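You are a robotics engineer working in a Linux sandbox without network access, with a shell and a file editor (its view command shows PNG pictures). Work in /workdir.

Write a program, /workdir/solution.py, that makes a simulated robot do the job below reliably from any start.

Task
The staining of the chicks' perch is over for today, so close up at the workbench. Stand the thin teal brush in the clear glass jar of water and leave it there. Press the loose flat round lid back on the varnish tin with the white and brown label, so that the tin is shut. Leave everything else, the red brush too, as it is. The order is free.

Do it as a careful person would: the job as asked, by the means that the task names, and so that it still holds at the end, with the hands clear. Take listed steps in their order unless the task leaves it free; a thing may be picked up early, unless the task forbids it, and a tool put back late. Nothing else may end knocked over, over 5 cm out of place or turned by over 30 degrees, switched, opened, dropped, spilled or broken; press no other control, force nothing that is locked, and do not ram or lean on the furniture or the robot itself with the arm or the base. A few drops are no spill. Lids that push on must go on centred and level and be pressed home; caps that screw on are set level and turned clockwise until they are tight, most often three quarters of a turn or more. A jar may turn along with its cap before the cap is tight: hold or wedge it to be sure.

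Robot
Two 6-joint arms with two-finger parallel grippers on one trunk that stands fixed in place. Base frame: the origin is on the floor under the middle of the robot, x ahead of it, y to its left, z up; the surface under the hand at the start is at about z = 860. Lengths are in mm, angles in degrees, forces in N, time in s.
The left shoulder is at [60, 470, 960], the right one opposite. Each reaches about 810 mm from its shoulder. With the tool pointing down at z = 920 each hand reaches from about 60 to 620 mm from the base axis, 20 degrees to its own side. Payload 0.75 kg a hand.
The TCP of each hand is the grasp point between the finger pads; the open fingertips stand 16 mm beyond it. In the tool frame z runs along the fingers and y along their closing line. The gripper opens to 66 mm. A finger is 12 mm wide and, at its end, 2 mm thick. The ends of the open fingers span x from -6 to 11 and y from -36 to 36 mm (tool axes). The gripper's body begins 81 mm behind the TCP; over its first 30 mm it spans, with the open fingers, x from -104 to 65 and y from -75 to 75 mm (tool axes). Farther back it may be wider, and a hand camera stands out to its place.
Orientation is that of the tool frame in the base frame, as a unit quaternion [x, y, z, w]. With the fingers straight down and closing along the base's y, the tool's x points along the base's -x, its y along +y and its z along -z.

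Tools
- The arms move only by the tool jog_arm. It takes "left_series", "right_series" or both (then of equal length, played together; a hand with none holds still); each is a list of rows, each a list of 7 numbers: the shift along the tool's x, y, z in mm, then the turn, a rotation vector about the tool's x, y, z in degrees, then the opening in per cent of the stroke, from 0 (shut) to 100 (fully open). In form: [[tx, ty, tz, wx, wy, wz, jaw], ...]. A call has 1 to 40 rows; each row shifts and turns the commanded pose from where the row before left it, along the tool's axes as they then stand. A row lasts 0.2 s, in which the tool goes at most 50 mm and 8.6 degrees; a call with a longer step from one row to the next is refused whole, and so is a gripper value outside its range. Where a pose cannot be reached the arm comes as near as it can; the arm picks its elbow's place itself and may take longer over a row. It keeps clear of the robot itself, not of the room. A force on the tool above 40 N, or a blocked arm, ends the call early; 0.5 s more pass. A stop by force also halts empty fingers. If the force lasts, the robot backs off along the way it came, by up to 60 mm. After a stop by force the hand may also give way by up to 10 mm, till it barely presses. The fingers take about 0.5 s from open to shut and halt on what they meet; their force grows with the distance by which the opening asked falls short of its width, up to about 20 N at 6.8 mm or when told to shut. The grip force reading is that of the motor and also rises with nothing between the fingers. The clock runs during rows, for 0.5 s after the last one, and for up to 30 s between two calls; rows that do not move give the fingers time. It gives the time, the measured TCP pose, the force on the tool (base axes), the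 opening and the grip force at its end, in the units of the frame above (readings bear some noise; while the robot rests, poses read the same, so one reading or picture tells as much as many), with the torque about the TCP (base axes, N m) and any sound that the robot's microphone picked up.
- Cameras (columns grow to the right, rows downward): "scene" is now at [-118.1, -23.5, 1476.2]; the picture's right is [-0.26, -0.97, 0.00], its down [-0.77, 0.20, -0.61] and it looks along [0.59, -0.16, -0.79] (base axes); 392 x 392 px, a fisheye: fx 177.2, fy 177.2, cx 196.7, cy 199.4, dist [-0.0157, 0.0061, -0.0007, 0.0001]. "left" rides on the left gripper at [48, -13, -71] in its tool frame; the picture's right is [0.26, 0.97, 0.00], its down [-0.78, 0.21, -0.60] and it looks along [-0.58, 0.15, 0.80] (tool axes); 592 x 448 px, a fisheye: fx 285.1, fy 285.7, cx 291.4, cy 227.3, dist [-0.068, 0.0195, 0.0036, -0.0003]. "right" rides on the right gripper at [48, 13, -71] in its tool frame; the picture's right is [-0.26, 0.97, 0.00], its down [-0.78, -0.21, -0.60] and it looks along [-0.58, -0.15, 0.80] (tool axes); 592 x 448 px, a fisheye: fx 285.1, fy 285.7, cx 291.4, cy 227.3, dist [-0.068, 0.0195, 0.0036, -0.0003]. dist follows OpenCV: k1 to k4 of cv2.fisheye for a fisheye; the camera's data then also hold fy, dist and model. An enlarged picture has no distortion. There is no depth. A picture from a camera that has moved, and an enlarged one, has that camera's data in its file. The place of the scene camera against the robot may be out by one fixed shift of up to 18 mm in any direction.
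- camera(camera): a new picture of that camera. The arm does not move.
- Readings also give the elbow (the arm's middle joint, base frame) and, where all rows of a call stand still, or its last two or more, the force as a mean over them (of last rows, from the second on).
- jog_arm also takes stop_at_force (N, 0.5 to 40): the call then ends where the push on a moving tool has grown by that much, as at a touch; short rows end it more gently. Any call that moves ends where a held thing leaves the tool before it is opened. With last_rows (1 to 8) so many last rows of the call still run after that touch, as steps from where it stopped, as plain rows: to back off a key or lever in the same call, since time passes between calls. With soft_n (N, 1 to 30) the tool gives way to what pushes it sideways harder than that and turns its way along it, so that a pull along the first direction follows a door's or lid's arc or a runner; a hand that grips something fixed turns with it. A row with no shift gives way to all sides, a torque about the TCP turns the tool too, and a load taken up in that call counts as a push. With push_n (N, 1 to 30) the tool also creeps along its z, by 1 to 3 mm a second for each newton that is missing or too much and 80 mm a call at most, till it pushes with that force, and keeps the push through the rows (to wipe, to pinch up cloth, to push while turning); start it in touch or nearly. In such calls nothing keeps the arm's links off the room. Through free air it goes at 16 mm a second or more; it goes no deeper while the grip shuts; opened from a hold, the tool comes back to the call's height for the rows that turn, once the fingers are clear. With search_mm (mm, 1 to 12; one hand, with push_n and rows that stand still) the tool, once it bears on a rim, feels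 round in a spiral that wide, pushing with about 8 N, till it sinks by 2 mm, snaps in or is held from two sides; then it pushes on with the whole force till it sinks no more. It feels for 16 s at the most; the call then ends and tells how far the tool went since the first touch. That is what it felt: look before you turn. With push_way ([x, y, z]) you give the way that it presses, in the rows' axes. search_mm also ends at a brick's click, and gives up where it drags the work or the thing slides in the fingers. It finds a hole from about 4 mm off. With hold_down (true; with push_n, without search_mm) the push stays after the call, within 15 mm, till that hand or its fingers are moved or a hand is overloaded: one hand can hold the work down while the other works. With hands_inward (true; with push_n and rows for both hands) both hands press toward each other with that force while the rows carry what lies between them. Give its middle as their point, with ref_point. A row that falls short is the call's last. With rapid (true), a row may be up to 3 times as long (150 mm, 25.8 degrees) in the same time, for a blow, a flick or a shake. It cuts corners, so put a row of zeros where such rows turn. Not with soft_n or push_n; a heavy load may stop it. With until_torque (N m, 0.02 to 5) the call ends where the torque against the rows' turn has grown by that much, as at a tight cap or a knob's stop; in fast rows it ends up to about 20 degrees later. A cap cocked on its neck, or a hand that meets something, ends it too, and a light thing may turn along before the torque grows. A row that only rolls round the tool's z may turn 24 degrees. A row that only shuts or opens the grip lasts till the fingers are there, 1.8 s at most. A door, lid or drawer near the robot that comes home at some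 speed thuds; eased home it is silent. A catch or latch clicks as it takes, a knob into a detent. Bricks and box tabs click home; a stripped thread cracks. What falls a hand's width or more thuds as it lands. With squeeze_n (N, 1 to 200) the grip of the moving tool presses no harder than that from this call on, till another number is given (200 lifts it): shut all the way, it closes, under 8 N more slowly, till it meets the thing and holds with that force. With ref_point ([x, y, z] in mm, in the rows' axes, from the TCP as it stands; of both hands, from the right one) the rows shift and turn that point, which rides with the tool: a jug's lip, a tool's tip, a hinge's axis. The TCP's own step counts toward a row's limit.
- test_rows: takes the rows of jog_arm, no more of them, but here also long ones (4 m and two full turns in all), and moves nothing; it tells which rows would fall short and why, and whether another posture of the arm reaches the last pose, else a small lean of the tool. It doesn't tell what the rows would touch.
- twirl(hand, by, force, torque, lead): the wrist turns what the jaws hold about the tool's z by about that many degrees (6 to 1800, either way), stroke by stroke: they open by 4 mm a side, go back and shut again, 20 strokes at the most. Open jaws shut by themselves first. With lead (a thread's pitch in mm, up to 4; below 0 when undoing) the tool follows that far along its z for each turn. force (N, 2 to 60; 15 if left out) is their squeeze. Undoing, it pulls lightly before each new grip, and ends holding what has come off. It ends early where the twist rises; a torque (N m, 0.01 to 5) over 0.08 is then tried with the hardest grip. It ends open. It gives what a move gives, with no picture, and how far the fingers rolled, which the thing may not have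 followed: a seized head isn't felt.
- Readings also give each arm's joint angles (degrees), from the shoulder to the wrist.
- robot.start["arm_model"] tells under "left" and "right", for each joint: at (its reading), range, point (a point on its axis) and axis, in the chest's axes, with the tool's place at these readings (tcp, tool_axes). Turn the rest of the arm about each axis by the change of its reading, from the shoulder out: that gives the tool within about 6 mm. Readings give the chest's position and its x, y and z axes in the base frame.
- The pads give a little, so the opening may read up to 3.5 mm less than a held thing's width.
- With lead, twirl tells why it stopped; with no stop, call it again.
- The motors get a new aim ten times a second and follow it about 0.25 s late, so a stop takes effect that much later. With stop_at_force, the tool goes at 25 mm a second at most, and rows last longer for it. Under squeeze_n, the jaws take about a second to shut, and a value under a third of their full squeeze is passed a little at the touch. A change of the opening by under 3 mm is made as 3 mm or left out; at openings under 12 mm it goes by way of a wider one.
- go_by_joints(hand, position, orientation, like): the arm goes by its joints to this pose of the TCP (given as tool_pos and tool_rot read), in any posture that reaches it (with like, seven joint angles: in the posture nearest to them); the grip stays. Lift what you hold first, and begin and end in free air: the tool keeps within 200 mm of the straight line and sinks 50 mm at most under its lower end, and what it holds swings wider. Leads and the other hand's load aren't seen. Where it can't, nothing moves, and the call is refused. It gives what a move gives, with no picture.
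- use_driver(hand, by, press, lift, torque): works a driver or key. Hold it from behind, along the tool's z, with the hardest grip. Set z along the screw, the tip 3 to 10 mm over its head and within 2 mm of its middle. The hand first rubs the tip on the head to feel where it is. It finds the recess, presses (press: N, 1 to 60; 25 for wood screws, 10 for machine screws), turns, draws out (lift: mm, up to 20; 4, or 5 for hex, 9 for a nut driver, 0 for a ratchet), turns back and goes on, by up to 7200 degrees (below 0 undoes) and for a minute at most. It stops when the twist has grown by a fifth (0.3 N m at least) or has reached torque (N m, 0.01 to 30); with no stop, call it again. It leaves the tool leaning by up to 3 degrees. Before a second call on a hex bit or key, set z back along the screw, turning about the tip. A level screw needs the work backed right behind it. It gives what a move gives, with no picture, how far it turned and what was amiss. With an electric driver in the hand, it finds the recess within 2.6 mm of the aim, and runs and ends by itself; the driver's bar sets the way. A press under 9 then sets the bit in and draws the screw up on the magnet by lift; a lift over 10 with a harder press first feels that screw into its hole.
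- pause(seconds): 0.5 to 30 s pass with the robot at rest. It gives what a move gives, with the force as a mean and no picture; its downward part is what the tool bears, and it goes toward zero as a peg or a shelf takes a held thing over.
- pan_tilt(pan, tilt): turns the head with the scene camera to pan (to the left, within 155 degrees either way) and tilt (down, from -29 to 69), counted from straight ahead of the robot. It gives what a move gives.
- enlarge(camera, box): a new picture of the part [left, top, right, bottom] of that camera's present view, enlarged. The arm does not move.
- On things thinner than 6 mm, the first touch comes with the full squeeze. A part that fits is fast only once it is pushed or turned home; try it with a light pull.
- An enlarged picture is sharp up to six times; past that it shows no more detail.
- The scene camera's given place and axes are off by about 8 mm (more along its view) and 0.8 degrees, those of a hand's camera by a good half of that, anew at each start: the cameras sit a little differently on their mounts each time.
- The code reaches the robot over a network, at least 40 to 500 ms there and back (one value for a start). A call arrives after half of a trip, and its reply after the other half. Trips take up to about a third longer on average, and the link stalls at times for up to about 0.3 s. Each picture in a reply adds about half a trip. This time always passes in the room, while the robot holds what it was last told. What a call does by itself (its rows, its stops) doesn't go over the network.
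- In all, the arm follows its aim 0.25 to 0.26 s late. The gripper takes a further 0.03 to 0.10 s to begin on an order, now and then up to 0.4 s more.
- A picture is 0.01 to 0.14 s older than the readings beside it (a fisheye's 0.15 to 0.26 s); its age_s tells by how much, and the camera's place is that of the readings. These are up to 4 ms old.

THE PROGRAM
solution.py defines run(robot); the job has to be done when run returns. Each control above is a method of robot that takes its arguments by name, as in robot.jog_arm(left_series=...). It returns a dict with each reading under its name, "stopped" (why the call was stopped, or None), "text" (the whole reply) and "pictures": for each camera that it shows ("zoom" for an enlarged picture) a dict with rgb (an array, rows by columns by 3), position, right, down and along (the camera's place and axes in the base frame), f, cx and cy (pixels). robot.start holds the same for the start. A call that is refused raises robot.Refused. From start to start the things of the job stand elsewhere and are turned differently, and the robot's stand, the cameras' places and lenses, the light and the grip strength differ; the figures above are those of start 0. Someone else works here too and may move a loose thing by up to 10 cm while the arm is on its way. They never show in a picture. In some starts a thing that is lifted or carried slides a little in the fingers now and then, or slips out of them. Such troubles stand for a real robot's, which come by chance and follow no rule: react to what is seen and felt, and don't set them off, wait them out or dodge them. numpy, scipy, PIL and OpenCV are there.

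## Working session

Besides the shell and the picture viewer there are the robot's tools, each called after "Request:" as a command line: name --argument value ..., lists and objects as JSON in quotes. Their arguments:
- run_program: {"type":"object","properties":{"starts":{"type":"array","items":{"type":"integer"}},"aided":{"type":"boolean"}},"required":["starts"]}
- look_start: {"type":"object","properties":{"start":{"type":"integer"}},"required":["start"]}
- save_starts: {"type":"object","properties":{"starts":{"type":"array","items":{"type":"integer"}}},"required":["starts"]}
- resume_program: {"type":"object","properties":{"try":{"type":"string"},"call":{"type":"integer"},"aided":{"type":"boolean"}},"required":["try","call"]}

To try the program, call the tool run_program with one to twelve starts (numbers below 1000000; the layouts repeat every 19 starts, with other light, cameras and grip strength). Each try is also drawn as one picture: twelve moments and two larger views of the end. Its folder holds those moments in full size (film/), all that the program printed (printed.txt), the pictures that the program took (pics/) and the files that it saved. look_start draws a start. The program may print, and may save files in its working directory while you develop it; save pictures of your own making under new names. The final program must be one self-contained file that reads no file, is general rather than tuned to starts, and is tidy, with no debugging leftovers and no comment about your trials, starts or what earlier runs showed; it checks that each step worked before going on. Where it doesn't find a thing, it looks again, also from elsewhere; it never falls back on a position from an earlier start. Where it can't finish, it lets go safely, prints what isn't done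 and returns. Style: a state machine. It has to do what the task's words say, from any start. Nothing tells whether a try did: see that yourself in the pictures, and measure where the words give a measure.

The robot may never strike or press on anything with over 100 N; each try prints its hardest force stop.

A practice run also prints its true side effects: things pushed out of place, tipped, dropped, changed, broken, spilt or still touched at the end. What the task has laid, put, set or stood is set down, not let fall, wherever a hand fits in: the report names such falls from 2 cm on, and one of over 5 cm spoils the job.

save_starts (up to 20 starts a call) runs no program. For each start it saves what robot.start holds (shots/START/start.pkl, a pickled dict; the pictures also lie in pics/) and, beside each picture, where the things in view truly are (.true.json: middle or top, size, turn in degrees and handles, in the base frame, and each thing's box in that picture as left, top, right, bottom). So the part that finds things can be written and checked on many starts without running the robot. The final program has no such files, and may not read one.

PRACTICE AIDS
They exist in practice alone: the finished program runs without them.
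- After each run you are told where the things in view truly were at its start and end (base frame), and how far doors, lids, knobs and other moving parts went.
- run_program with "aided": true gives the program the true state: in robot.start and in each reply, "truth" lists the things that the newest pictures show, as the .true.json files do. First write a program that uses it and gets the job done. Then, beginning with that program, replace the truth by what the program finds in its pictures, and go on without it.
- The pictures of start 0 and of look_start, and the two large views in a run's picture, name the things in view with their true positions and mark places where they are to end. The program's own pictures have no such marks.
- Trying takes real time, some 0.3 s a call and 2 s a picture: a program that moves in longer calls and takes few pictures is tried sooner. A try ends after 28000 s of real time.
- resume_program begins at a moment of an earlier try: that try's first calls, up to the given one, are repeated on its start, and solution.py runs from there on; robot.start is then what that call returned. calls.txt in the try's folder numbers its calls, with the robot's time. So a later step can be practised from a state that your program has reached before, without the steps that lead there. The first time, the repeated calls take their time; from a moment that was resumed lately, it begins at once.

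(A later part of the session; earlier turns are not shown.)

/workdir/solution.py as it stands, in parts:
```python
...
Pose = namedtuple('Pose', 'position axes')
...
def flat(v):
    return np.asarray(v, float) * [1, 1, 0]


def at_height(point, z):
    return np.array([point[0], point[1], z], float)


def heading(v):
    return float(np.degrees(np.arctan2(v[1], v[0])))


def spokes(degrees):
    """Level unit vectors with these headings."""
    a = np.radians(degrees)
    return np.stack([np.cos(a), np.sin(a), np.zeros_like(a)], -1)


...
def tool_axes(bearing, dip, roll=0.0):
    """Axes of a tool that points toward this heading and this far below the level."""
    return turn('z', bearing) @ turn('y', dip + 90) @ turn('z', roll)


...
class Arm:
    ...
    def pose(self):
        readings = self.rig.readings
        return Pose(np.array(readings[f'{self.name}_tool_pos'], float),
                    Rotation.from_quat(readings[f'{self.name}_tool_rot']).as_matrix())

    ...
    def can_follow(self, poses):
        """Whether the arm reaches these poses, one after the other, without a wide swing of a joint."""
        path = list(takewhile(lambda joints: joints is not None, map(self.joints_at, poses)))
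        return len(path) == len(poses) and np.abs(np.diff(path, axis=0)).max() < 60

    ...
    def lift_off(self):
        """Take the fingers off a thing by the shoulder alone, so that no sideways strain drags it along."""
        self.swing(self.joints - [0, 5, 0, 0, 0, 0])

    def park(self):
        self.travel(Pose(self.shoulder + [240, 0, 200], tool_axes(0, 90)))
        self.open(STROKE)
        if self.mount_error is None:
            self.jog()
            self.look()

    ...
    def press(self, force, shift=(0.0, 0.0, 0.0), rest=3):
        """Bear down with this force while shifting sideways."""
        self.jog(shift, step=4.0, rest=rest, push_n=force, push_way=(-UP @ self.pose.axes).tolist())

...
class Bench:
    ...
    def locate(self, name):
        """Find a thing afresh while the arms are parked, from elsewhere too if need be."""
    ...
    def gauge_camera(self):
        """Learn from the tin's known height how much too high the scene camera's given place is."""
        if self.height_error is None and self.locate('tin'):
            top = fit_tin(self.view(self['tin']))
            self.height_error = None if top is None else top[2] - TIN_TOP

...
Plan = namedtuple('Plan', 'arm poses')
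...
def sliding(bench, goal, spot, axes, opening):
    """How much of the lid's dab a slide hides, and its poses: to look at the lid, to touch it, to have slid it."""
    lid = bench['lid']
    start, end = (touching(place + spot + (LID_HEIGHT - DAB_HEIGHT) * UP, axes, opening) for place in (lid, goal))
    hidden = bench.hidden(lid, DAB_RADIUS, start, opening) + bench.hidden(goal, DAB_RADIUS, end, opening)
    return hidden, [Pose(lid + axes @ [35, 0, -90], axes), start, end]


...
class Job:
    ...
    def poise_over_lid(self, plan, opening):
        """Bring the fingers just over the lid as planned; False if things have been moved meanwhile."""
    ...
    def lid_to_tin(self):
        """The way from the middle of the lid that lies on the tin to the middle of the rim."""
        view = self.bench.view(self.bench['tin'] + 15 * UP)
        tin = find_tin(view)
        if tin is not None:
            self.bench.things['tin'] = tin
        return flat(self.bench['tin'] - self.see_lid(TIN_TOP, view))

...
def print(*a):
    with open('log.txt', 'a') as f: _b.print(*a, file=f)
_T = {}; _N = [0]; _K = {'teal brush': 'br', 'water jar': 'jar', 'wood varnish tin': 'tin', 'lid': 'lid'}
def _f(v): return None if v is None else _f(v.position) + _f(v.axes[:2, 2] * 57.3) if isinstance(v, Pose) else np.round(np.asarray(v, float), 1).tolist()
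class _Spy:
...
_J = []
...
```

```bash
cd /workdir; diff /tmp/src_044/g_job.py src/g_job.py; diff /tmp/src_044/f_plan.py src/f_plan.py; diff /tmp/src_044/d_arm.py src/d_arm.py; cat src/e_bench.py; cat dev/seat.py; cat log.sh; cat dev/harness.py
```

```text
20c20
< CENTRED, SEAT_PLAY = 2.0, 5.0               # from the middle of the lid to that of the rim: aimed for, and at most
---
> CENTRED, SEAT_PLAY = 1.5, 4.5               # from the middle of the lid to that of the rim: aimed for, and at most
30c30,31
<         self.lid_pressed = self.tin_shut = self.brush_standing = False
---
>         self.bearing_down = None            # the arm whose finger is on the lid on the tin, and its poses
>         self.lid_fast = self.tin_shut = self.brush_standing = False
64c65
<         self.tin_shut = tin and lid and self.lid_pressed and self.snapped and self.lid_on_tin(SEAT_PLAY)
---
>         self.tin_shut = tin and lid and self.lid_fast and self.lid_on_tin(SEAT_PLAY)
125,126c126,127
<     def poise_over_lid(self, plan):
<         """Bring the shut fingers just over the lid as planned; False if things have been moved meanwhile."""
---
>     def poise_over_lid(self, plan, opening):
>         """Bring the fingers just over the lid as planned; False if things have been moved meanwhile."""
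133c134
<         arm.opening = 0.0
---
>         arm.opening = opening
166c167
<         if not self.poise_over_lid(plan):
---
>         if not self.poise_over_lid(plan, 0.0):
234,242c235,239
<         bench, way = self.bench, self.lid_to_tin()
<         if not self.lid_on_tin(SEAT_PLAY):
<             self.rig.heard = ''
<         if self.snapped or (self.lid_on_tin(CENTRED) and not self.lid_pressed):
<             return State.PRESS_LID
<         self.lid_pressed = False
<         arm, (_, start, end) = plan = plan_centring(bench)
<         rest = way - (end.position - start.position)
<         if not self.poise_over_lid(plan):
---
>         bench = self.bench
>         self.lid_to_tin()
>         self.lid_fast, self.rig.heard = False, ''
>         arm, _ = self.bearing_down = plan_centring(bench)
>         if not self.poise_over_lid(self.bearing_down, STROKE):
246,247c243,244
<             astray = distance(bench['tin'], tin) > 3 or distance(arm.pose.position - bench['lid'], finger) > 9
<             if self.snapped or astray or distance(way, rest) < np.clip(np.linalg.norm(rest), CENTRED - 0.5, 3):
---
>             astray = distance(bench['tin'], tin) > 3 or distance(arm.pose.position - bench['lid'], finger) > 11
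>             if self.snapped or astray or self.lid_on_tin(CENTRED):
249c246
<             arm.press(SEATING_FORCE if np.linalg.norm(way) < 4 else TOUCHING_FORCE, limited(0.7 * (way - rest), 10))
---
>             arm.press(SEATING_FORCE if self.lid_on_tin(SEAT_PLAY) else TOUCHING_FORCE, limited(0.7 * way, 10))
252c249
<             arm.press(SEATING_FORCE, rest=5)
---
>             return State.PRESS_LID
257,261c254,255
<         """Press firmly on the middle of the lid, and harder if it has not yet been heard to snap."""
<         arm, _ = plan = plan_press(self.bench)
<         if not self.poise_over_lid(plan):
<             return State.SURVEY
<         arm.press(TOUCHING_FORCE, rest=8)
---
>         """Press the centred lid home; if no snap is heard, press harder and then try whether it is fast."""
>         arm = self.bearing_down.arm
263c257
<             arm.press(force, rest=5)
---
>             arm.press(force, rest=6)
266c260
<         self.lid_pressed = True
---
>         self.lid_fast = self.snapped or self.lid_resists(arm)
268a263,272
> 
>     def lid_resists(self, arm):
>         """Whether the lid keeps its place on the tin when the finger drags it lightly."""
>         way, lid, finger = self.lid_to_tin(), self.bench['lid'], arm.pose.position
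>         for _ in range(12):
>             arm.press(SLIDING_FORCE, 2 * unit(flat(arm.pose.axes[:, 2])))
>             slip = distance(self.lid_to_tin(), way)
>             if distance(self.bench['lid'], lid) > 2 or distance(arm.pose.position, finger) > 7:
>                 return slip < 1.2
>         return False
10c10
< SEATING_SPOT = 17.0                         # the same on the tin, where only a push near the middle seats it
---
> SEATING_SPOT = 16.0                         # the same on the tin, where only a push near the middle seats it
12c12
< SLIDING_DIP, PINCH_DIP, LAYING_DIP = 87.0, 30.0, 4.0
---
> SLIDING_DIP, PINCH_DIP, LAYING_DIP, SEATING_DIP = 87.0, 30.0, 4.0, 62.0
34,36c34,36
< def touching(point, axes):
<     """The pose in which the ends of the shut fingers just touch a level surface at this point."""
<     position = point - axes @ FINGERTIP
---
> def touching(point, axes, opening=0.0):
>     """The pose in which the end of the upper finger, or of both when shut, just touches a level surface there."""
>     position = point - axes @ (FINGERTIP + [0, np.sign(axes[2, 1]) * opening / 2, 0])
69,91c69,74
< def looking(arm, point, axes):
<     """A pose about these axes from which the hand sees a point between its fingers; it leans out to a far one."""
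<     outward = flat(point - arm.shoulder)
<     axes = turn_by(np.clip((np.linalg.norm(outward) - 440) / 6, 0, 25) * unit(np.cross(outward, UP))) @ axes
<     return Pose(point + axes @ [35, 0, -90], axes)
< 
< 
< def plan_slide(bench, slides):
<     """Poses to look at the lid, to touch it and to have slid it, for one of the slides: (cost, spot, goal).
< 
<     The shut fingers stand as upright as they can, for only then do they take the lid along.
<     """
<     lid, walls, options = bench['lid'], bench.walls('jar', 'tin'), []
<     walls = walls[walls[:, 2] > lid[2]]
<     for (cost, spot, goal), swing, cant in product(slides, range(-180, 180, 15), (0, -7, 7, -14, 14)):
<         axes = tool_axes(bench.bearing(goal) + swing, SLIDING_DIP) @ turn('x', cant)
<         start, end = (touching(place + spot + (LID_HEIGHT - DAB_HEIGHT) * UP, axes) for place in (lid, goal))
<         cost += 0.1 * abs(swing) + 0.5 * cant ** 2
<         cost += 3 * (bench.hidden(lid, DAB_RADIUS, start, 0) + bench.hidden(goal, DAB_RADIUS, end, 0))
<         for arm in bench.arms:
<             stretch = np.linalg.norm(flat(end.position - arm.shoulder))
<             options.append((cost + 0.1 * stretch, arm, [looking(arm, lid, axes), start, end]))
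<     return best_plan(options, walls, (STROKE + 20, 0, 0), 'slide the lid')
---
> def sliding(bench, goal, spot, axes, opening):
>     """How much of the lid's dab a slide hides, and its poses: to look at the lid, to touch it, to have slid it."""
>     lid = bench['lid']
>     start, end = (touching(place + spot + (LID_HEIGHT - DAB_HEIGHT) * UP, axes, opening) for place in (lid, goal))
>     hidden = bench.hidden(lid, DAB_RADIUS, start, opening) + bench.hidden(goal, DAB_RADIUS, end, opening)
>     return hidden, [Pose(lid + axes @ [35, 0, -90], axes), start, end]
95,96c78,86
<     """The finger bears beyond the lid's middle, where the bench still carries it."""
<     return plan_slide(bench, [(0, FINGER_SPOT * spokes(side), goal) for side in (-80, -60, -30, 30, 60, 80)])
---
>     """The shut fingers bear where the bench still carries the lid, and upright, so that their pads drag it."""
>     options = []
>     for side, swing in product((-80, -60, -30, 30, 60, 80), range(-180, 180, 15)):
>         axes = tool_axes(bench.bearing(goal) + swing, SLIDING_DIP)
>         hidden, poses = sliding(bench, goal, FINGER_SPOT * spokes(side), axes, 0.0)
>         for arm in bench.arms:
>             stretch = np.linalg.norm(flat(poses[2].position - arm.shoulder))
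>             options.append((0.1 * abs(swing) + 3 * hidden + 0.1 * stretch, arm, poses))
>     return best_plan(options, bench.walls('jar', 'tin'), (STROKE + 20, 0, 0), 'slide the lid to the edge')
100c90
<     """Slide the lid to the middle of the tin, or at first part of the way if that is easier.
---
>     """The open hand leans, so that the upper finger's pad drags the lid and the lower one is beside the tin.
102c92
<     The finger bears over the tin but behind the lid's middle, lest the leading edge dip into the opening.
---
>     The pad bears over the tin, and if it can behind the lid's middle, lest the leading edge catch on the rim.
104,121d93
<     lid, slides = bench['lid'], []
<     goal = at_height(bench['tin'], lid[2])
<     way, left = unit(goal - lid), distance(goal, lid)
<     stages = [(0, goal, [SEATING_SPOT], (125, 150, 175) if left > 3 else range(25, 180, 25))]
<     if left > 18:
<         stages.append((100, goal - 11 * way, (24, 31), (115, 145, 175)))
<     if left > 28:
<         stages.append((270, lid + 11 * way, (24, 31), (85, 115, 145, 175)))
<     for cost, end, radii, sides in stages:
<         for radius, side in product(radii, np.outer([-1, 1], sides).flat):
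<             spot = radius * spokes(heading(way) + side)
<             if distance(lid + spot, goal) < OPENING_RADIUS:
<                 slides.append((cost + 2 * radius, spot, end))
<     return plan_slide(bench, slides)
< 
< 
< def plan_press(bench):
<     """Poses to look at the centred lid and to touch its middle; leaning fingers do not drag it away again."""
123,127c95,104
<     for arm, dip in product(bench.arms, (74, 66, 58)):
<         axes = tool_axes(heading(lid - arm.shoulder), dip)
<         poses = [looking(arm, lid, axes), touching(lid + (LID_HEIGHT - DAB_HEIGHT) * UP, axes)]
<         options.append((distance(arm.shoulder, lid) - dip, arm, poses))
<     return best_plan(options, bench.walls('jar'), (STROKE, 0), 'press the lid')
---
>     goal = at_height(bench['tin'], lid[2])
>     for arm, swing, skew, roll in product(bench.arms, range(40, 111, 10), range(-60, 61, 15), (-90, 90)):
>         bearing = bench.bearing(goal) - swing * arm.side
>         spot = -SEATING_SPOT * spokes(bearing + skew)
>         if distance(lid + spot, goal) < OPENING_RADIUS:
>             hidden, poses = sliding(bench, goal, spot, tool_axes(bearing, SEATING_DIP, roll), STROKE)
>             cost = 2 * spot @ limited(goal - lid, 1) + 2 * hidden + 0.2 * abs(skew) + 0.1 * roll * arm.side
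>             cost += 0.3 * abs(bearing - heading(goal - arm.shoulder)) + 0.1 * distance(goal, arm.shoulder)
>             options.append((cost, arm, poses))
>     return best_plan(options, bench.walls('jar'), [STROKE] * 3, 'slide the lid on the tin')
# ---------------------------------------------------------------- what is on the bench

CLOSE, MEDIUM, WIDE = 30, 42, 54            # half widths of enlargements, in pixels of the scene picture
FINDERS = {'tin': find_tin, 'jar': find_jar, 'lid': find_lid, 'brush': find_brush}


def middle_of(thing):
    return np.reshape(thing, (-1, 3)).mean(0)


class Bench:
    """Where the scene camera last saw the tin, the jar, the lid and the brush."""

    def __init__(self, rig, arms):
        self.rig, self.arms = rig, arms
        self.things = dict.fromkeys(FINDERS)
        self.pan = self.overview = self.height_error = None

    def __getitem__(self, name):
        if self.things[name] is None:
            raise Setback(f'the {name} is not to be seen')
        return self.things[name]

    def turn_head(self, pan):
        if pan != self.pan:
            self.rig.call('pan_tilt', pan=pan, tilt=50)
            self.rig.call('pause', seconds=0.5)
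            self.pan, self.overview = pan, View(self.rig.call('camera', camera='scene')['pictures']['scene'])

    def view(self, point, half=CLOSE):
        middle = np.clip(self.overview.project(point), half, self.overview.size - half).round()
        view = self.rig.enlarge('scene', [*(middle - half), *(middle + half)])
        view.position[2] -= self.height_error or 0.0
        return view

    def sweep(self):
        for y in (30, -250, 310):
            yield self.view(np.array([380.0, y, BENCH + 20]), WIDE)

    def other_views(self):
        """Views with the head turned, then from the hands."""
        for pan in (35, -35):
            self.turn_head(pan)
            yield from self.sweep()
        for arm in self.arms:
            views = []
            for y in (330, 90):
                arm.travel(Pose(np.array([300.0, arm.side * y, 1120.0]), tool_axes(0, 80)))
                views.append(arm.look())
                views[-1].position -= arm.offset
            arm.park()
            yield from views

    def search(self, name, views, confirmed):
        """Find a thing in one of the views, and then closely; to be confirmed, it has to be seen both times."""
        for view in views:
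            rough = FINDERS[name](view)
            if rough is not None:
                close = FINDERS[name](self.view(middle_of(rough)))
                if close is not None or not confirmed:
                    return rough if close is None else close
        return None

    def track(self, name):
        """Where a thing is now; it is sought first where it was."""
        last = self.things[name]
        found = None if last is None else FINDERS[name](self.view(middle_of(last)))
        if found is not None and distance(found, last) < 20:
            return found
        return self.search(name, self.sweep(), confirmed=True)

    def locate(self, name):
        """Find a thing afresh while the arms are parked, from elsewhere too if need be."""
        self.turn_head(0)
        found = self.track(name)
        if found is None:
            found = self.search(name, self.other_views(), confirmed=False)
            self.turn_head(0)
        self.things[name] = found
        return found is not None

    def gauge_camera(self):
        """Learn from the tin's known height how much too high the scene camera's given place is."""
        if self.height_error is None and self.locate('tin'):
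            top = fit_tin(self.view(self['tin']))
            self.height_error = None if top is None else top[2] - TIN_TOP

    def moved(self, *names):
        """Look at these things again, and tell whether one of them has been moved."""
        shifts = [0.0]
        for name in names:
            found = None if self.things[name] is None else self.track(name)
            if found is not None and distance(middle_of(found), middle_of(self.things[name])) < 150:
                shifts.append(distance(found, self.things[name]))
                self.things[name] = found
        return max(shifts) > 12

    def walls(self, *names):
        """Points on the jar or the tin, for keeping clear of them."""
        sizes = {'jar': (JAR_RADIUS, JAR_HEIGHT), 'tin': (TIN_RADIUS, TIN_HEIGHT)}
        seen = [cylinder(self.things[name], *sizes[name]) for name in names if self.things[name] is not None]
        return np.concatenate([np.zeros((0, 3)), *seen])

    def hidden(self, point, radius, pose, opening):
        """How far a hand in this pose reaches into the scene camera's view of a ball about the point."""
        sight = point + np.outer(np.arange(0.0, 300.0, 6.0), unit(self.overview.position - point))
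        return max(0.0, radius - clearance(pose, opening, sight))

    def bearing(self, point):
        return heading(point - self.overview.position)


import sys,re,ast,numpy as np,glob
for run in sys.argv[1:]:
    L=open(f'/workdir/runs/{run}/log.txt').read().splitlines(); on=False; T={}; tin=None; out=None
    for l in L:
        for k,v in re.findall(r'(tin|lid)=(\[.*?\])',l): T[k]=np.array(eval(v))
        if l.startswith('STATE'): on='press_lid' in l or 'centre' in l; p0=None
        if not on: continue
        if 'PLAN' in l: print(l[20:])
        m=re.match(r'#(\d+) t\S+ . jog<press<\w+ (\S+) (\[.*?\]) F (\[.*?\])',l)
        if m:
            p=np.array(eval(m[3])); p0=p if p0 is None else p0
            out=f"#{m[1]} f{float(m[2]):.0f} d{(p-p0).round(1).tolist()} F{np.round(eval(m[4])).astype(int).tolist()} true{(T['lid'][:2]-T['tin'][:2]).tolist()} tin{T['tin'][:2].tolist()} y{T['lid'][3]}"+(' SNAP' if 'snap' in l else '')
        if 'find_tin [' in l: tin=np.array(eval(l[l.index('['):]))
        if 'find_dab [' in l and out:
            d=np.array(eval(l[l.index('['):]))[:3]; c=np.array([-110,0,1480]); d=c+(d-c)*(979-c[2])/(d[2]-c[2]); print(out.replace(', ',','),'see',(d-tin)[:2].round(1)); out=None
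#!/bin/sh
# log.sh RUN FROM_PATTERN N
grep -v 'pic scene enlarge<view<[a-z_]*$' /workdir/runs/$1/log.txt | grep -A$3 -m1 "$2" | cut -c1-${4:-170}


# ======== dev harness
import pickle as _pk, inspect as _ins
np.set_printoptions(precision=1, suppress=True, linewidth=220)
import builtins as _b
def print(*a):
    with open('log.txt', 'a') as f: _b.print(*a, file=f)
_T = {}; _N = [0]; _K = {'teal brush': 'br', 'water jar': 'jar', 'wood varnish tin': 'tin', 'lid': 'lid'}
def _f(v): return None if v is None else _f(v.position) + _f(v.axes[:2, 2] * 57.3) if isinstance(v, Pose) else np.round(np.asarray(v, float), 1).tolist()
class _Spy:
    def __init__(s, r): s.r = r; s.start = r.start; s.Refused = r.Refused
    def __getattr__(s, tool):
        def call(**a):
            _N[0] += 1
            r = getattr(s.r, tool)(**a); ch = []
            t = r.get('truth') or []
            for th in (t.get('things', t) if isinstance(t, dict) else t):
                k = _K.get(th['name'])
                if k:
                    v = [int(c) for c in th['centre']] + [int(th['yaw']), int(th['tilt'])] + ([int(th['foot_top_z'][0])] if k in ('br', 'lid') else [])
                    if _T.get(k) != v: ch.append(f'{k}={v}')
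                    _T[k] = v
            extra = [l for l in r['text'].split('\n') if not l.startswith(('left', 'right', 'chest', 'head ', 'clock', 'stops so'))]
            who = '<'.join(f.function for f in _ins.stack(0)[2:5])
            if tool in ('jog_arm', 'go_by_joints'):
                h = a.get('hand') or ('left' if 'left_series' in a else 'right')
                print(f'#{_N[0]} t{r["clock"]} {h[0]} {who}', a.get('push_n', ''), r[h + '_tool_pos'], 'F', r[h + '_ft_force'], 'w', r[h + '_width'], *([np.delete(r[h + '_joint angles'], 2).round().astype(int).tolist(), np.delete(a['like'], 2).round().astype(int).tolist()[3:]] if 'like' in a else []), *ch, *extra)
            elif tool == 'enlarge':
                P = dict(r['pictures']['zoom']); P['rgb'] = cv2.imencode('.png', np.asarray(P['rgb']))[1]
                _pk.dump(dict(P=P, last={k: v for k, v in r.items() if k not in ('pictures', 'truth')}, truth=r.get('truth'), who=who, T=dict(_T), dz=_J[0].bench.height_error, gains=_J[0].rig.gains.get(a['camera'], 1.0)), open(f'p{_N[0]:03d}_{a["camera"]}.pkl', 'wb'))
                print(f'#{_N[0]} pic {a["camera"]} {who}', *ch)
            return r
        return call
def _wrap(name):
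    g = globals()[name]
    def w(*a, **k):
        r = g(*a, **k); print('     ', name, _f(r)); return r
    globals()[name] = w
    for k in FINDERS:
        if FINDERS[k] is g: FINDERS[k] = w
for _n in ('find_tin', 'find_jar', 'find_dab', 'find_brush', 'find_edge', 'find_held_brush', 'brush_in_jar', 'find_mount_error'): _wrap(_n)
_bp = best_plan
def best_plan(options, walls, openings, purpose):
    p = _bp(options, walls, openings, purpose)
    o = [o for o in options if o[1] is p.arm and o[2][1].axes is p.poses[1].axes][0]
    room = min(clearance(a, b, walls) for a, b in zip(o[2], openings))
    print('  PLAN', purpose, p.arm.name, 'cost/room', _f([o[0], room]), 'z', _f(p.poses[1].axes[2] * 57.3), 'q', _f(p.arm.joints_at(p.poses[0])), 'off', _f(p.arm.offset)); return p
def _st(n):
    g = getattr(Job, n)
    def w(self): print('STATE', n); return g(self)
    setattr(Job, n, w)
for _s in State:
    if _s is not State.DONE: _st(_s.value)
_J = []
def run(robot):
    _J.append(Job(_Spy(robot))); _J[0].run()
    print('END', {s.value: n for s, n in _J[0].tries.items() if n > 1}, _T)
```

```bash
cd /workdir; ls runs/046_start131; cat runs/046_start131/printed.txt | cut -c1-200 | head -40; grep -n "stopped\|STOP" runs/046_start131/log.txt | head; tail -30 runs/046_start131/calls.txt | cut -c1-160
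```

```text
calls.txt
film
film.png
log.txt
p002_left.pkl
p005_right.pkl
p009_scene.pkl
p010_scene.pkl
p011_scene.pkl
p012_scene.pkl
p013_scene.pkl
p014_scene.pkl
p015_scene.pkl
p016_scene.pkl
p017_scene.pkl
p018_scene.pkl
p019_scene.pkl
p020_scene.pkl
p024_scene.pkl
p025_scene.pkl
p026_scene.pkl
p027_scene.pkl
p028_scene.pkl
p029_scene.pkl
p030_scene.pkl
p031_scene.pkl
p032_scene.pkl
p033_scene.pkl
p034_right.pkl
p036_right.pkl
p038_scene.pkl
p040_scene.pkl
p042_scene.pkl
p044_scene.pkl
p046_scene.pkl
p048_scene.pkl
p056_scene.pkl
p057_right.pkl
p060_right.pkl
p071_scene.pkl
p072_scene.pkl
p074_scene.pkl
p076_scene.pkl
p078_scene.pkl
p081_scene.pkl
p082_scene.pkl
p090_scene.pkl
p091_scene.pkl
p092_scene.pkl
p093_right.pkl
p096_right.pkl
p098_scene.pkl
p100_scene.pkl
p101_scene.pkl
p103_scene.pkl
p105_scene.pkl
p107_scene.pkl
p111_scene.pkl
p112_scene.pkl
p113_scene.pkl
p114_right.pkl
p117_right.pkl
p119_scene.pkl
p121_scene.pkl
p122_scene.pkl
p124_scene.pkl
p126_scene.pkl
p128_scene.pkl
p132_scene.pkl
p133_scene.pkl
p134_scene.pkl
p135_right.pkl
p138_right.pkl
p140_scene.pkl
p142_scene.pkl
p143_scene.pkl
p145_scene.pkl
p147_scene.pkl
p149_scene.pkl
p153_scene.pkl
p154_scene.pkl
p155_scene.pkl
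p156_right.pkl
p158_right.pkl
p162_scene.pkl
p164_scene.pkl
p165_scene.pkl
p167_scene.pkl
p169_scene.pkl
p171_scene.pkl
p175_scene.pkl
p176_scene.pkl
p177_scene.pkl
p178_right.pkl
p181_right.pkl
p184_scene.pkl
p186_scene.pkl
p187_scene.pkl
p189_scene.pkl
p191_scene.pkl
p193_scene.pkl
p197_scene.pkl
p198_scene.pkl
p199_scene.pkl
p200_right.pkl
p202_right.pkl
p204_scene.pkl
p206_scene.pkl
p207_scene.pkl
p209_scene.pkl
p211_scene.pkl
p213_scene.pkl
p217_scene.pkl
p218_scene.pkl
p219_scene.pkl
p220_right.pkl
p223_right.pkl
p226_scene.pkl
p228_scene.pkl
p229_scene.pkl
p231_scene.pkl
p233_scene.pkl
p235_scene.pkl
p239_scene.pkl
p240_scene.pkl
p241_scene.pkl
p242_right.pkl
p245_right.pkl
p247_scene.pkl
p249_scene.pkl
p250_scene.pkl
p252_scene.pkl
p254_scene.pkl
p256_scene.pkl
p260_scene.pkl
p261_scene.pkl
p262_scene.pkl
p263_right.pkl
p265_right.pkl
p267_scene.pkl
p269_scene.pkl
p270_scene.pkl
p272_scene.pkl
p274_scene.pkl
p276_scene.pkl
p281_scene.pkl
p282_scene.pkl
p283_scene.pkl
p284_scene.pkl
p285_scene.pkl
p286_scene.pkl
p290_scene.pkl
p291_scene.pkl
p292_scene.pkl
p293_scene.pkl
p294_scene.pkl
p295_scene.pkl
p296_left.pkl
p299_left.pkl
pics
printed.txt
solution.py
527:#305 t262.6 l swing<travel<stand_brush  [242.3, -77.6, 979.0] F [1.2, -5.3, 5.4] w 6.9 [72, 49, 28, 0, 98, -31] [0, 98, -31] br=[255, -19, 960, 79, 6, 946] stopped (left hand): the force on the tool passed its limit at 40 N (the readings are from after the stop); the commanded pose is now the measured one
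528:stand_brush: go_by_joints was stopped: stopped (left hand): the force on the tool passed its limit at 40 N (the readings are from after the stop); the commanded pose is now the measured one
276 235.6 s enlarge
277 236.8 s go_by_joints
278 239.0 s jog_arm
279 239.8 s go_by_joints
280 241.8 s go_by_joints
281 241.8 s enlarge
282 242.1 s enlarge
283 242.2 s enlarge
284 242.3 s enlarge
285 242.4 s enlarge
286 242.5 s enlarge
287 244.6 s go_by_joints
288 245.7 s go_by_joints
289 246.8 s jog_arm
290 246.9 s enlarge
291 246.9 s enlarge
292 247.1 s enlarge
293 247.4 s enlarge
294 247.8 s enlarge
295 248.1 s enlarge
296 248.3 s enlarge
297 251.0 s jog_arm
298 252.1 s jog_arm
299 252.2 s enlarge
300 254.0 s jog_arm
301 256.4 s jog_arm
302 257.5 s jog_arm
303 259.3 s jog_arm
304 261.4 s jog_arm
305 262.6 s go_by_joints
```

```bash
cd /workdir; sed -n 498,532p runs/046_start131/log.txt | cut -c1-210; python dev/seat.py 046_start131 | head -24
```

```text
STATE take_brush
  PLAN take the brush left cost/room [132.3, 95.9] z [-0.0, 0.0, -57.3] q [66.8, 31.5, 61.1, 0.0, 87.4, -35.4] off [3.1, -6.6, 0.0]
#287 t244.6 l swing<travel<begin  [259.9, 6.8, 1024.9] F [-8.6, 22.0, -7.0] w 66.0 [67, 33, 49, 0, 100, -35] [0, 100, -35]
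#288 t245.7 l swing<travel<begin  [260.4, 4.0, 961.2] F [4.9, -10.4, 4.7] w 66.0 [67, 33, 61, 0, 88, -35] [0, 87, -35]
#289 t246.8 l jog<begin<take_brush  [260.1, 4.3, 960.0] F [3.6, -10.4, 3.8] w 66.0
#290 pic scene enlarge<view<track
      find_brush [[232.3, -101.5, 865.0], [274.4, 93.0, 865.0]]
#291 pic scene enlarge<view<track
      find_jar None
#292 pic scene enlarge<view<sweep
      find_jar None
#293 pic scene enlarge<view<sweep
      find_jar None
#294 pic scene enlarge<view<sweep
      find_jar None
#295 pic scene enlarge<view<track
      find_tin [510.3, -246.4, 918.5]
#296 pic left enlarge<look<take_brush
      find_brush [[232.3, -122.5, 865.0], [275.8, 71.7, 865.0]]
#297 t251.0 l jog<reach<take_brush  [242.5, -78.0, 904.0] F [-9.6, 30.0, -4.9] w 26.1
#298 t252.1 l jog<reach<take_brush  [241.5, -79.9, 897.9] F [-9.7, 30.5, -3.8] w 26.1
#299 pic left enlarge<look<take_brush
#300 t254.0 l jog<reach<take_brush  [241.6, -80.5, 877.8] F [7.8, -25.5, 11.6] w 25.7
#301 t256.4 l jog<press<take_brush 3.0 [241.5, -80.4, 877.8] F [-4.9, 12.4, 1.4] w 25.7
#302 t257.5 l jog<take_brush<w  [241.3, -79.3, 878.8] F [-9.3, 26.8, -2.8] w 26.1
#303 t259.3 l jog<take_brush<w  [241.4, -79.6, 879.9] F [-9.1, 26.2, 0.2] w 6.9 br=[255, -20, 866, 79, 0, 860]
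#304 t261.4 l jog<reach<take_brush  [241.7, -77.6, 927.7] F [-9.5, 28.4, -4.5] w 6.9 br=[255, -18, 913, 79, 1, 908]
STATE stand_brush
  PLAN stand the brush in the jar left cost/room [7.5, 25.8] z [-56.7, 0.0, -8.0] q [25.9, 8.4, 93.1, 86.5, 64.5, -98.9] off [0.6, -21.2, 0.0]
#305 t262.6 l swing<travel<stand_brush  [242.3, -77.6, 979.0] F [1.2, -5.3, 5.4] w 6.9 [72, 49, 28, 0, 98, -31] [0, 98, -31] br=[255, -19, 960, 79, 6, 946] stopped (left hand): the force on the tool passed its 
stand_brush: go_by_joints was stopped: stopped (left hand): the force on the tool passed its limit at 40 N (the readings are from after the stop); the commanded pose is now the measured one
STATE recover
recover: the left arm cannot reach there
STATE recover
recover: the left arm cannot reach there
 on the tin right cost/room [53.9, 317.6] z [-0.0, 26.9, -50.6] q [27.8, -6.3, 102.0, 5.9, 56.9, 77.4] off [-2.5, -9.6, -0.0]
#99 f3 d[0.0,0.0,0.0] F[3,0,8] true[-31,-6] tin[517,-257] y-70 see [-30.6  -5.4]
#102 f3 d[7.6,2.5,-0.6] F[-9,-1,12] true[-31,-6] tin[517,-257] y-70 see [-30.9  -5.4]
#104 f3 d[16.7,4.7,-0.6] F[-12,-3,12] true[-28,-5] tin[517,-257] y-69 see [-28.8  -4.4]
 on the tin right cost/room [54.1, 313.1] z [-0.0, 26.9, -50.6] q [31.3, -2.9, 98.2, -1.7, 56.8, 93.6] off [8.3, -7.1, 0.0]
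#120 f3 d[0.0,0.0,0.0] F[4,2,5] true[-28,-5] tin[517,-257] y-69 see [-28.1  -5.2]
#123 f3 d[10.6,2.9,-1.7] F[-6,0,12] true[-27,-5] tin[517,-257] y-69 see [-27.2  -4.4]
#125 f3 d[19.8,5.3,-2.3] F[-9,-2,14] true[-26,-4] tin[517,-257] y-69 see [-25.6  -3.7]
 on the tin right cost/room [54.0, 313.2] z [-0.0, 26.9, -50.6] q [31.1, -2.3, 97.5, -1.6, 56.9, 93.3] off [9.2, -6.7, 0.0]
#141 f3 d[0.0,0.0,0.0] F[0,1,10] true[-26,-4] tin[517,-257] y-69 see [-26.   -4.3]
#144 f3 d[9.5,2.5,-0.5] F[-6,-1,12] true[-25,-4] tin[517,-257] y-69 see [-24.6  -3.2]
#146 f3 d[19.2,4.3,-0.8] F[-9,-3,13] true[-22,-4] tin[517,-257] y-69 see [-21.8  -2.7]
 on the tin right cost/room [54.1, 312.9] z [-0.0, 26.9, -50.6] q [31.0, -1.7, 96.7, -1.5, 57.0, 93.2] off [9.0, -6.5, 0.0]
#163 f3 d[0.0,0.0,0.0] F[1,0,6] true[-22,-4] tin[517,-257] y-69 see [-22.2  -3.3]
#166 f3 d[8.7,2.9,-2.0] F[-8,-1,10] true[-22,-3] tin[517,-257] y-69 see [-21.2  -2.9]
#168 f3 d[19.0,4.8,-2.7] F[-8,-2,12] true[-21,-3] tin[517,-257] y-69 see [-21.2  -2.5]
 on the tin right cost/room [54.5, 312.5] z [-0.0, 26.9, -50.6] q [30.9, -1.4, 96.4, -1.5, 57.0, 93.1] off [9.1, -6.5, 0.0]
#185 f3 d[0.0,0.0,0.0] F[0,-1,7] true[-21,-3] tin[517,-257] y-69 see [-20.6  -2.8]
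#188 f3 d[7.9,2.2,-0.4] F[-10,-2,11] true[-20,-3] tin[517,-257] y-69 see [-20.4  -2.4]
#190 f3 d[17.2,4.2,-0.8] F[-15,-4,10] true[-17,-2] tin[517,-257] y-69 see [-17.1  -1.3]
 on the tin right cost/room [55.2, 311.6] z [-0.0, 26.9, -50.6] q [30.7, -0.7, 95.6, -1.4, 57.1, 92.9] off [8.4, -6.6, 0.0]
#205 f3 d[0.0,0.0,0.0] F[1,1,10] true[-16,-2] tin[517,-257] y-69 see [-16.   -1.8]
#208 f3 d[8.9,1.7,-0.7] F[-7,0,13] true[-15,-2] tin[517,-257] y-69 see [-15.9  -1.2]
#210 f3 d[18.1,3.3,-0.9] F[-11,-2,11] true[-14,-1] tin[517,-257] y-69 see [-14.5  -0.9]
```

View /workdir/runs/046_start131/film.png

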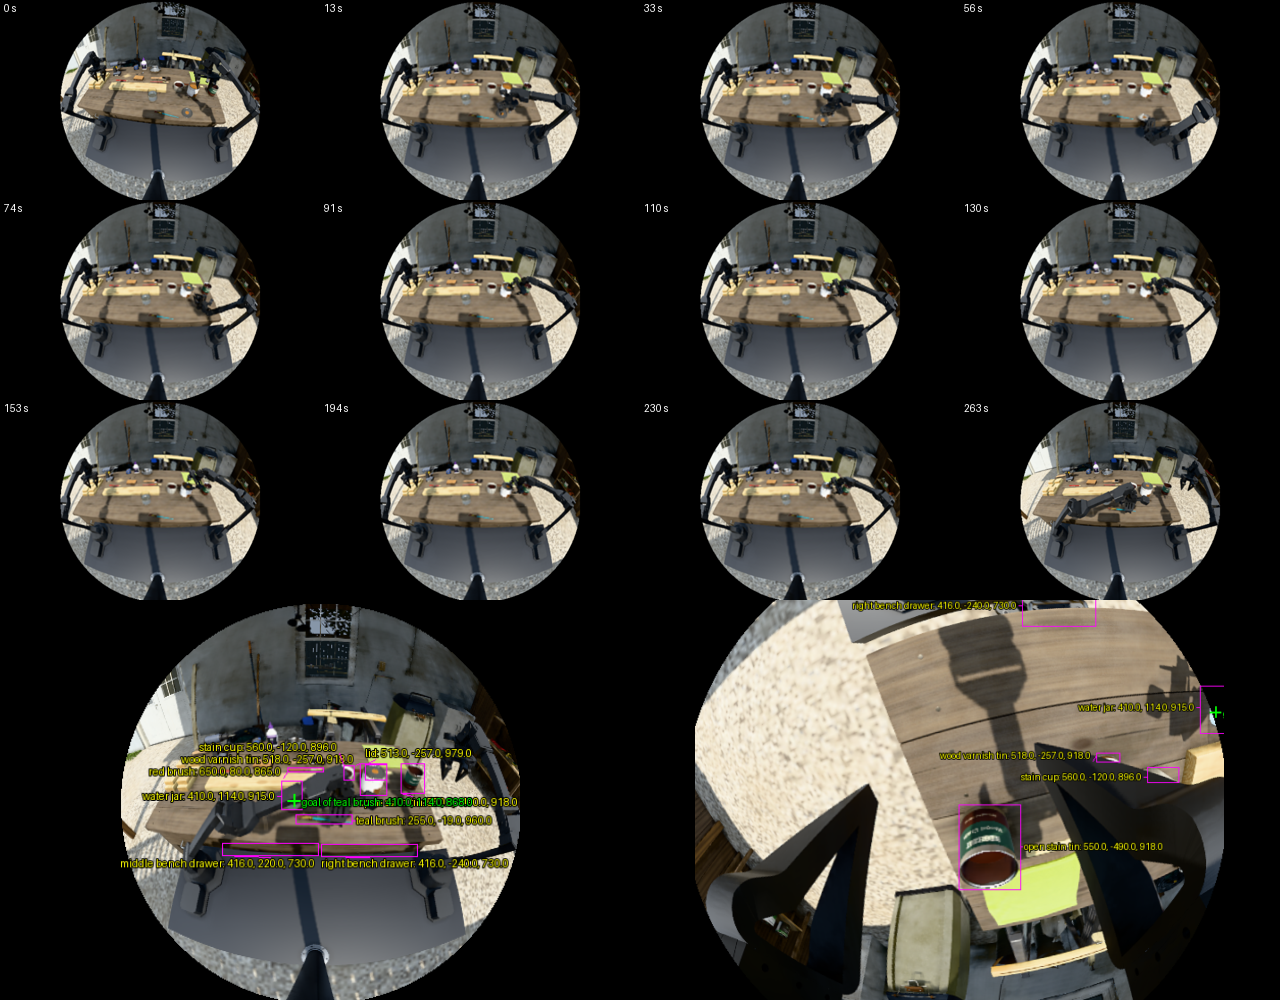

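```bash
cd /workdir; cat mk.sh; sed -n 76,92p runs/046_start131/calls.txt; grep -n "STATE centre_lid" -B3 -m1 runs/046_start122/log.txt | cut -c1-150
cat > dev/exp_drag.py <<'E'

def run(robot):
    job = Job(_Spy(robot)); _J.append(job); bench = job.bench
    arm = min(job.arms, key=lambda a: a.pose.position[2])
    arm.opening = 22.0
    arm.park()
    bench.gauge_camera()
    for n in ('tin', 'jar', 'lid'): bench.locate(n)
    def out(*a): _b.print(*a); print('EXP', *a)
    first = True
    for opening, dip, roll, force in CASES:
        try:
            way = job.lid_to_tin()
            lid = bench['lid']; goal = at_height(bench['tin'], lid[2])
            bearing = heading(goal - arm.shoulder)
            axes = tool_axes(bearing, dip, roll * -arm.side)
            spot = -(12 if np.linalg.norm(way) > 22 else 20) * spokes(bearing)
            _, poses = sliding(bench, goal, spot, axes, opening)
            plan = Plan(arm, [Pose(p + arm.offset, a) for p, a in poses])
            if not arm.can_follow(plan.poses[1:]): out('unreachable', opening, dip, roll); continue
            if not arm.can_follow(plan.poses):
                a2 = tool_axes(bearing, 70, roll * -arm.side); plan.poses[0] = Pose(lid + arm.offset + a2 @ [35, 0, -90], a2)
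            job.poise_over_lid(plan, opening)
            arm.press(3.0, rest=8)
            def see():
                try: return job.lid_to_tin()
                except Setback: return flat(np.array(_T['tin'][:3]) - _T['lid'][:3])
            res = []
            for d in (10, -10):
                p0, w0 = arm.pose.position, see()
                arm.press(force, d * spokes(bearing))
                w1 = see()
                res.append((round(float((arm.pose.position - p0) @ spokes(bearing)), 1), round(float((w0 - w1) @ spokes(bearing)), 1)))
            out(opening, dip, roll, force, 'finger/lid', res, 'left', round(float(np.linalg.norm(w1)), 1), 'z', _f(arm.pose.axes[2] * 57.3))
            arm.lift_off()
        except Setback as s:
            out('setback', opening, dip, roll, s); arm.lift_off()
E
./mk.sh dev; cat dev/exp_drag.py >> solution.py; echo "CASES=[(66.,62,90,3.),(66.,62,90,10.),(66.,42,90,3.),(66.,75,90,3.),(66.,62,75,3.),(66.,62,105,3.),(66.,42,80,3.),(66.,42,100,3.),(0.,87,0,3.),(0.,87,90,3.)]" >> solution.py
```

```text
#!/bin/sh
# mk.sh dev|final
cd /workdir; cat src/*.py > solution.py; [ "$1" = dev ] && cat dev/harness.py >> solution.py; python -c "import solution" && wc -l solution.py
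76 66.5 s enlarge
77 68.5 s jog_arm
78 68.5 s enlarge
79 71.4 s jog_arm
80 73.7 s jog_arm
81 73.8 s enlarge
82 73.9 s enlarge
83 77.1 s jog_arm
84 78.4 s go_by_joints
85 79.9 s go_by_joints
86 81.4 s go_by_joints
87 82.9 s go_by_joints
88 84.4 s go_by_joints
89 85.6 s jog_arm
90 85.6 s enlarge
91 85.8 s enlarge
92 86.0 s enlarge
130-#84 t88.0 r jog<lay_lid<w  [344.5, -111.9, 966.9] F [7.5, 9.6, -8.5] w 22.3 lid=[417, -32, 979, -49, 0, 977]
131-#85 pic scene enlarge<view<lay_lid
132-      find_dab [417.5, -15.3, 978.6, -0.7, 0.2]
133:STATE centre_lid
1369 solution.py
```

Request:
resume_program --try "046_start131" --call 80 --aided true

```text
start 131: the program ran to its end; ended at 217 s after 170 calls; force stops 0; side effects: none; picture: runs/047_start131/film.png
truly, at the start (base frame, mm): teal brush middle [255.0, -20.0, 865.0], turned 79.0 degrees; water jar middle [410.0, 114.0, 915.0], turned -167.0 degrees; wood varnish tin middle [517.0, -257.0, 918.0], turned -22.0 degrees; lid middle [290.0, -190.0, 862.0], turned -90.0 degrees; stain cup middle [560.0, -120.0, 896.0], turned -90.0 degrees; short perch rail middle [535.0, 310.0, 879.0], turned -89.0 degrees; right bench drawer middle [416.0, -240.0, 730.0], slid to 0.0 (shut 0.0, open 330.0)
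truly, at the end (base frame, mm): teal brush middle [255.0, -20.0, 865.0], turned 79.0 degrees; water jar middle [410.0, 114.0, 915.0], turned -167.0 degrees; wood varnish tin middle [517.0, -257.0, 918.0], turned -21.0 degrees; lid middle [478.0, -266.0, 979.0], turned -70.0 degrees; stain cup middle [560.0, -120.0, 896.0], turned -90.0 degrees; stirring stick middle [655.0, -305.0, 862.0], turned 0.0 degrees; open stain tin middle [550.0, -490.0, 918.0], turned -90.0 degrees; right bench drawer middle [416.0, -240.0, 730.0], slid to 0.0 (shut 0.0, open 330.0); short perch rail middle [535.0, 310.0, 879.0], turned -89.0 degrees; microfibre rag middle [822.0, -412.0, 863.0], its own corners [[688.0, -293.0, 863.0], [701.0, -537.0, 863.0], [947.0, -526.0, 863.0], [935.0, -283.0, 863.0]], 100% lying open; red brush middle [650.0, 80.0, 865.0], turned -86.0 degrees; wide paint brush middle [715.0, 70.0, 868.0], turned -87.0 degrees
truly, parts that move: right bench drawer slides from 0 (shut) to 330 (open) mm: 0 at the start, 0 to 0 on the way, 0 at the end
66.0 62 90 3.0 finger/lid [(9.9, 2.1), (-3.8, -3.1)] left 32.6 z [-0.3, 29.5, -49.1]
66.0 62 90 10.0 finger/lid [(11.2, 5.3), (-3.6, -1.3)] left 29.1 z [-0.8, 30.4, -48.6]
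unreachable 66.0 42 90
66.0 75 90 3.0 finger/lid [(9.7, 2.7), (-4.4, -3.9)] left 34.4 z [-0.3, 18.1, -54.4]
66.0 62 75 3.0 finger/lid [(9.7, 0.1), (-5.1, -4.4)] left 38.4 z [-7.7, 28.7, -49.0]
66.0 62 105 3.0 finger/lid [(11.2, 2.3), (-4.9, -1.3)] left 38.3 z [7.5, 29.0, -48.8]
unreachable 66.0 42 80
unreachable 66.0 42 100
0.0 87 0 3.0 finger/lid [(8.9, 8.6), (-5.4, -5.5)] left 35.1 z [-4.9, 0.0, -57.1]
0.0 87 90 3.0 finger/lid [(8.5, 0.7), (-5.1, -5.0)] left 39.5 z [1.0, 6.6, -56.9]
```

```bash
cd /workdir; grep -B1 "jog<press\|^EXP" runs/047_start131/log.txt | grep -v "^--\|find_\|pic " | cut -c1-170 | sed 's/jog<reach<poise_over_lid/poise/; s/jog<press<run/press/; s/, /,/g'
```

```text
#33 t98.6 r poise  [443.9,-284.7,988.9] F [1.2,0.4,5.2] w 66.0
#34 t101.0 r press 3.0 [445.2,-284.3,980.5] F [-1.5,0.4,8.0] w 66.0
#36 t103.1 r press 3.0 [454.2,-280.2,980.1] F [-6.2,-2.9,12.8] w 66.0 lid=[487,-263,979,-70,0,977]
#39 t105.5 r press 3.0 [450.7,-281.8,980.2] F [14.0,6.7,8.4] w 66.0 tin=[517,-257,919,-22,0] lid=[485,-263,979,-70,0,977]
EXP 66.0 62 90 3.0 finger/lid [(9.9,2.1),(-3.8,-3.1)] left 32.6 z [-0.3,29.5,-49.1]
#55 t117.5 r poise  [441.8,-285.4,988.7] F [-10.8,-4.1,-3.7] w 66.0
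#56 t119.8 r press 3.0 [445.1,-283.6,981.0] F [0.9,0.5,10.5] w 66.0 lid=[485,-264,979,-70,0,977]
#58 t121.9 r press 10.0 [455.2,-278.8,979.4] F [-5.3,-2.4,17.0] w 66.0 lid=[488,-262,979,-70,0,977]
#61 t124.3 r press 10.0 [451.9,-280.3,979.3] F [15.1,7.2,16.4] w 66.0 tin=[517,-257,919,-22,0] lid=[485,-263,979,-70,0,977]
EXP 66.0 62 90 10.0 finger/lid [(11.2,5.3),(-3.6,-1.3)] left 29.1 z [-0.8,30.4,-48.6]
EXP unreachable 66.0 42 90
#78 t137.0 r poise  [444.9,-285.2,997.4] F [4.0,1.2,0.6] w 66.0
#79 t139.4 r press 3.0 [445.6,-284.2,987.9] F [3.4,1.5,11.1] w 66.0 lid=[485,-264,979,-70,0,977]
#81 t141.5 r press 3.0 [454.4,-280.1,987.5] F [-3.7,-3.9,12.3] w 65.7 lid=[487,-262,979,-70,0,977]
#84 t144.0 r press 3.0 [450.3,-281.8,987.3] F [11.9,5.4,8.3] w 66.0 tin=[517,-257,919,-22,0] lid=[483,-264,979,-70,0,977]
EXP 66.0 75 90 3.0 finger/lid [(9.7,2.7),(-4.4,-3.9)] left 34.4 z [-0.3,18.1,-54.4]
#99 t154.4 r poise  [445.9,-294.5,994.4] F [-1.6,-2.0,2.0] w 66.0
#100 t156.8 r press 3.0 [448.0,-293.4,982.2] F [0.7,-0.3,9.3] w 66.0
#102 t159.0 r press 3.0 [456.8,-289.2,981.3] F [-5.8,-3.6,11.5] w 66.0
#105 t161.4 r press 3.0 [452.0,-290.9,981.5] F [13.4,7.4,9.5] w 66.0 tin=[517,-257,919,-22,0] lid=[479,-266,979,-70,0,977]
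EXP 66.0 62 75 3.0 finger/lid [(9.7,0.1),(-5.1,-4.4)] left 38.4 z [-7.7,28.7,-49.0]
#120 t172.7 r poise  [432.6,-280.6,988.9] F [5.4,1.9,-6.6] w 66.0
#121 t175.1 r press 3.0 [433.6,-279.9,982.3] F [5.7,2.1,4.8] w 66.0
#123 t177.3 r press 3.0 [443.6,-274.8,980.7] F [-4.4,-3.4,13.4] w 66.0 lid=[480,-265,979,-70,0,977]
#126 t179.8 r press 3.0 [439.2,-277.0,980.8] F [12.2,5.7,7.2] w 66.0 tin=[517,-257,919,-22,0]
EXP 66.0 62 105 3.0 finger/lid [(11.2,2.3),(-4.9,-1.3)] left 38.3 z [7.5,29.0,-48.8]
EXP unreachable 66.0 42 80
EXP unreachable 66.0 42 100
#141 t190.1 r poise  [471.8,-266.3,1006.7] F [1.9,1.2,5.8] w 0.0
#142 t192.5 r press 3.0 [471.7,-266.4,997.0] F [-3.7,-2.4,4.6] w 0.0 lid=[480,-265,979,-70,3,975]
#144 t194.6 r press 3.0 [479.7,-262.4,997.2] F [0.2,-0.5,19.5] w 0.0 lid=[488,-261,979,-70,0,977]
#147 t197.1 r press 3.0 [474.9,-264.8,997.5] F [10.0,4.6,7.3] w 0.0 tin=[517,-257,919,-21,0] lid=[483,-264,979,-70,1,976]
EXP 0.0 87 0 3.0 finger/lid [(8.9,8.6),(-5.4,-5.5)] left 35.1 z [-4.9,0.0,-57.1]
#162 t209.5 r poise  [473.8,-270.4,1004.9] F [18.6,8.8,3.1] w 0.0
#163 t211.9 r press 3.0 [473.9,-270.4,997.1] F [13.7,7.0,9.7] w 0.0
#165 t213.9 r press 3.0 [481.6,-266.9,997.2] F [0.9,0.7,6.1] w 0.0
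#168 t216.3 r press 3.0 [477.0,-269.1,997.2] F [16.5,8.0,10.0] w 0.0 tin=[517,-257,919,-21,0] lid=[479,-266,979,-70,0,977]
EXP 0.0 87 90 3.0 finger/lid [(8.5,0.7),(-5.1,-5.0)] left 39.5 z [1.0,6.6,-56.9]
```

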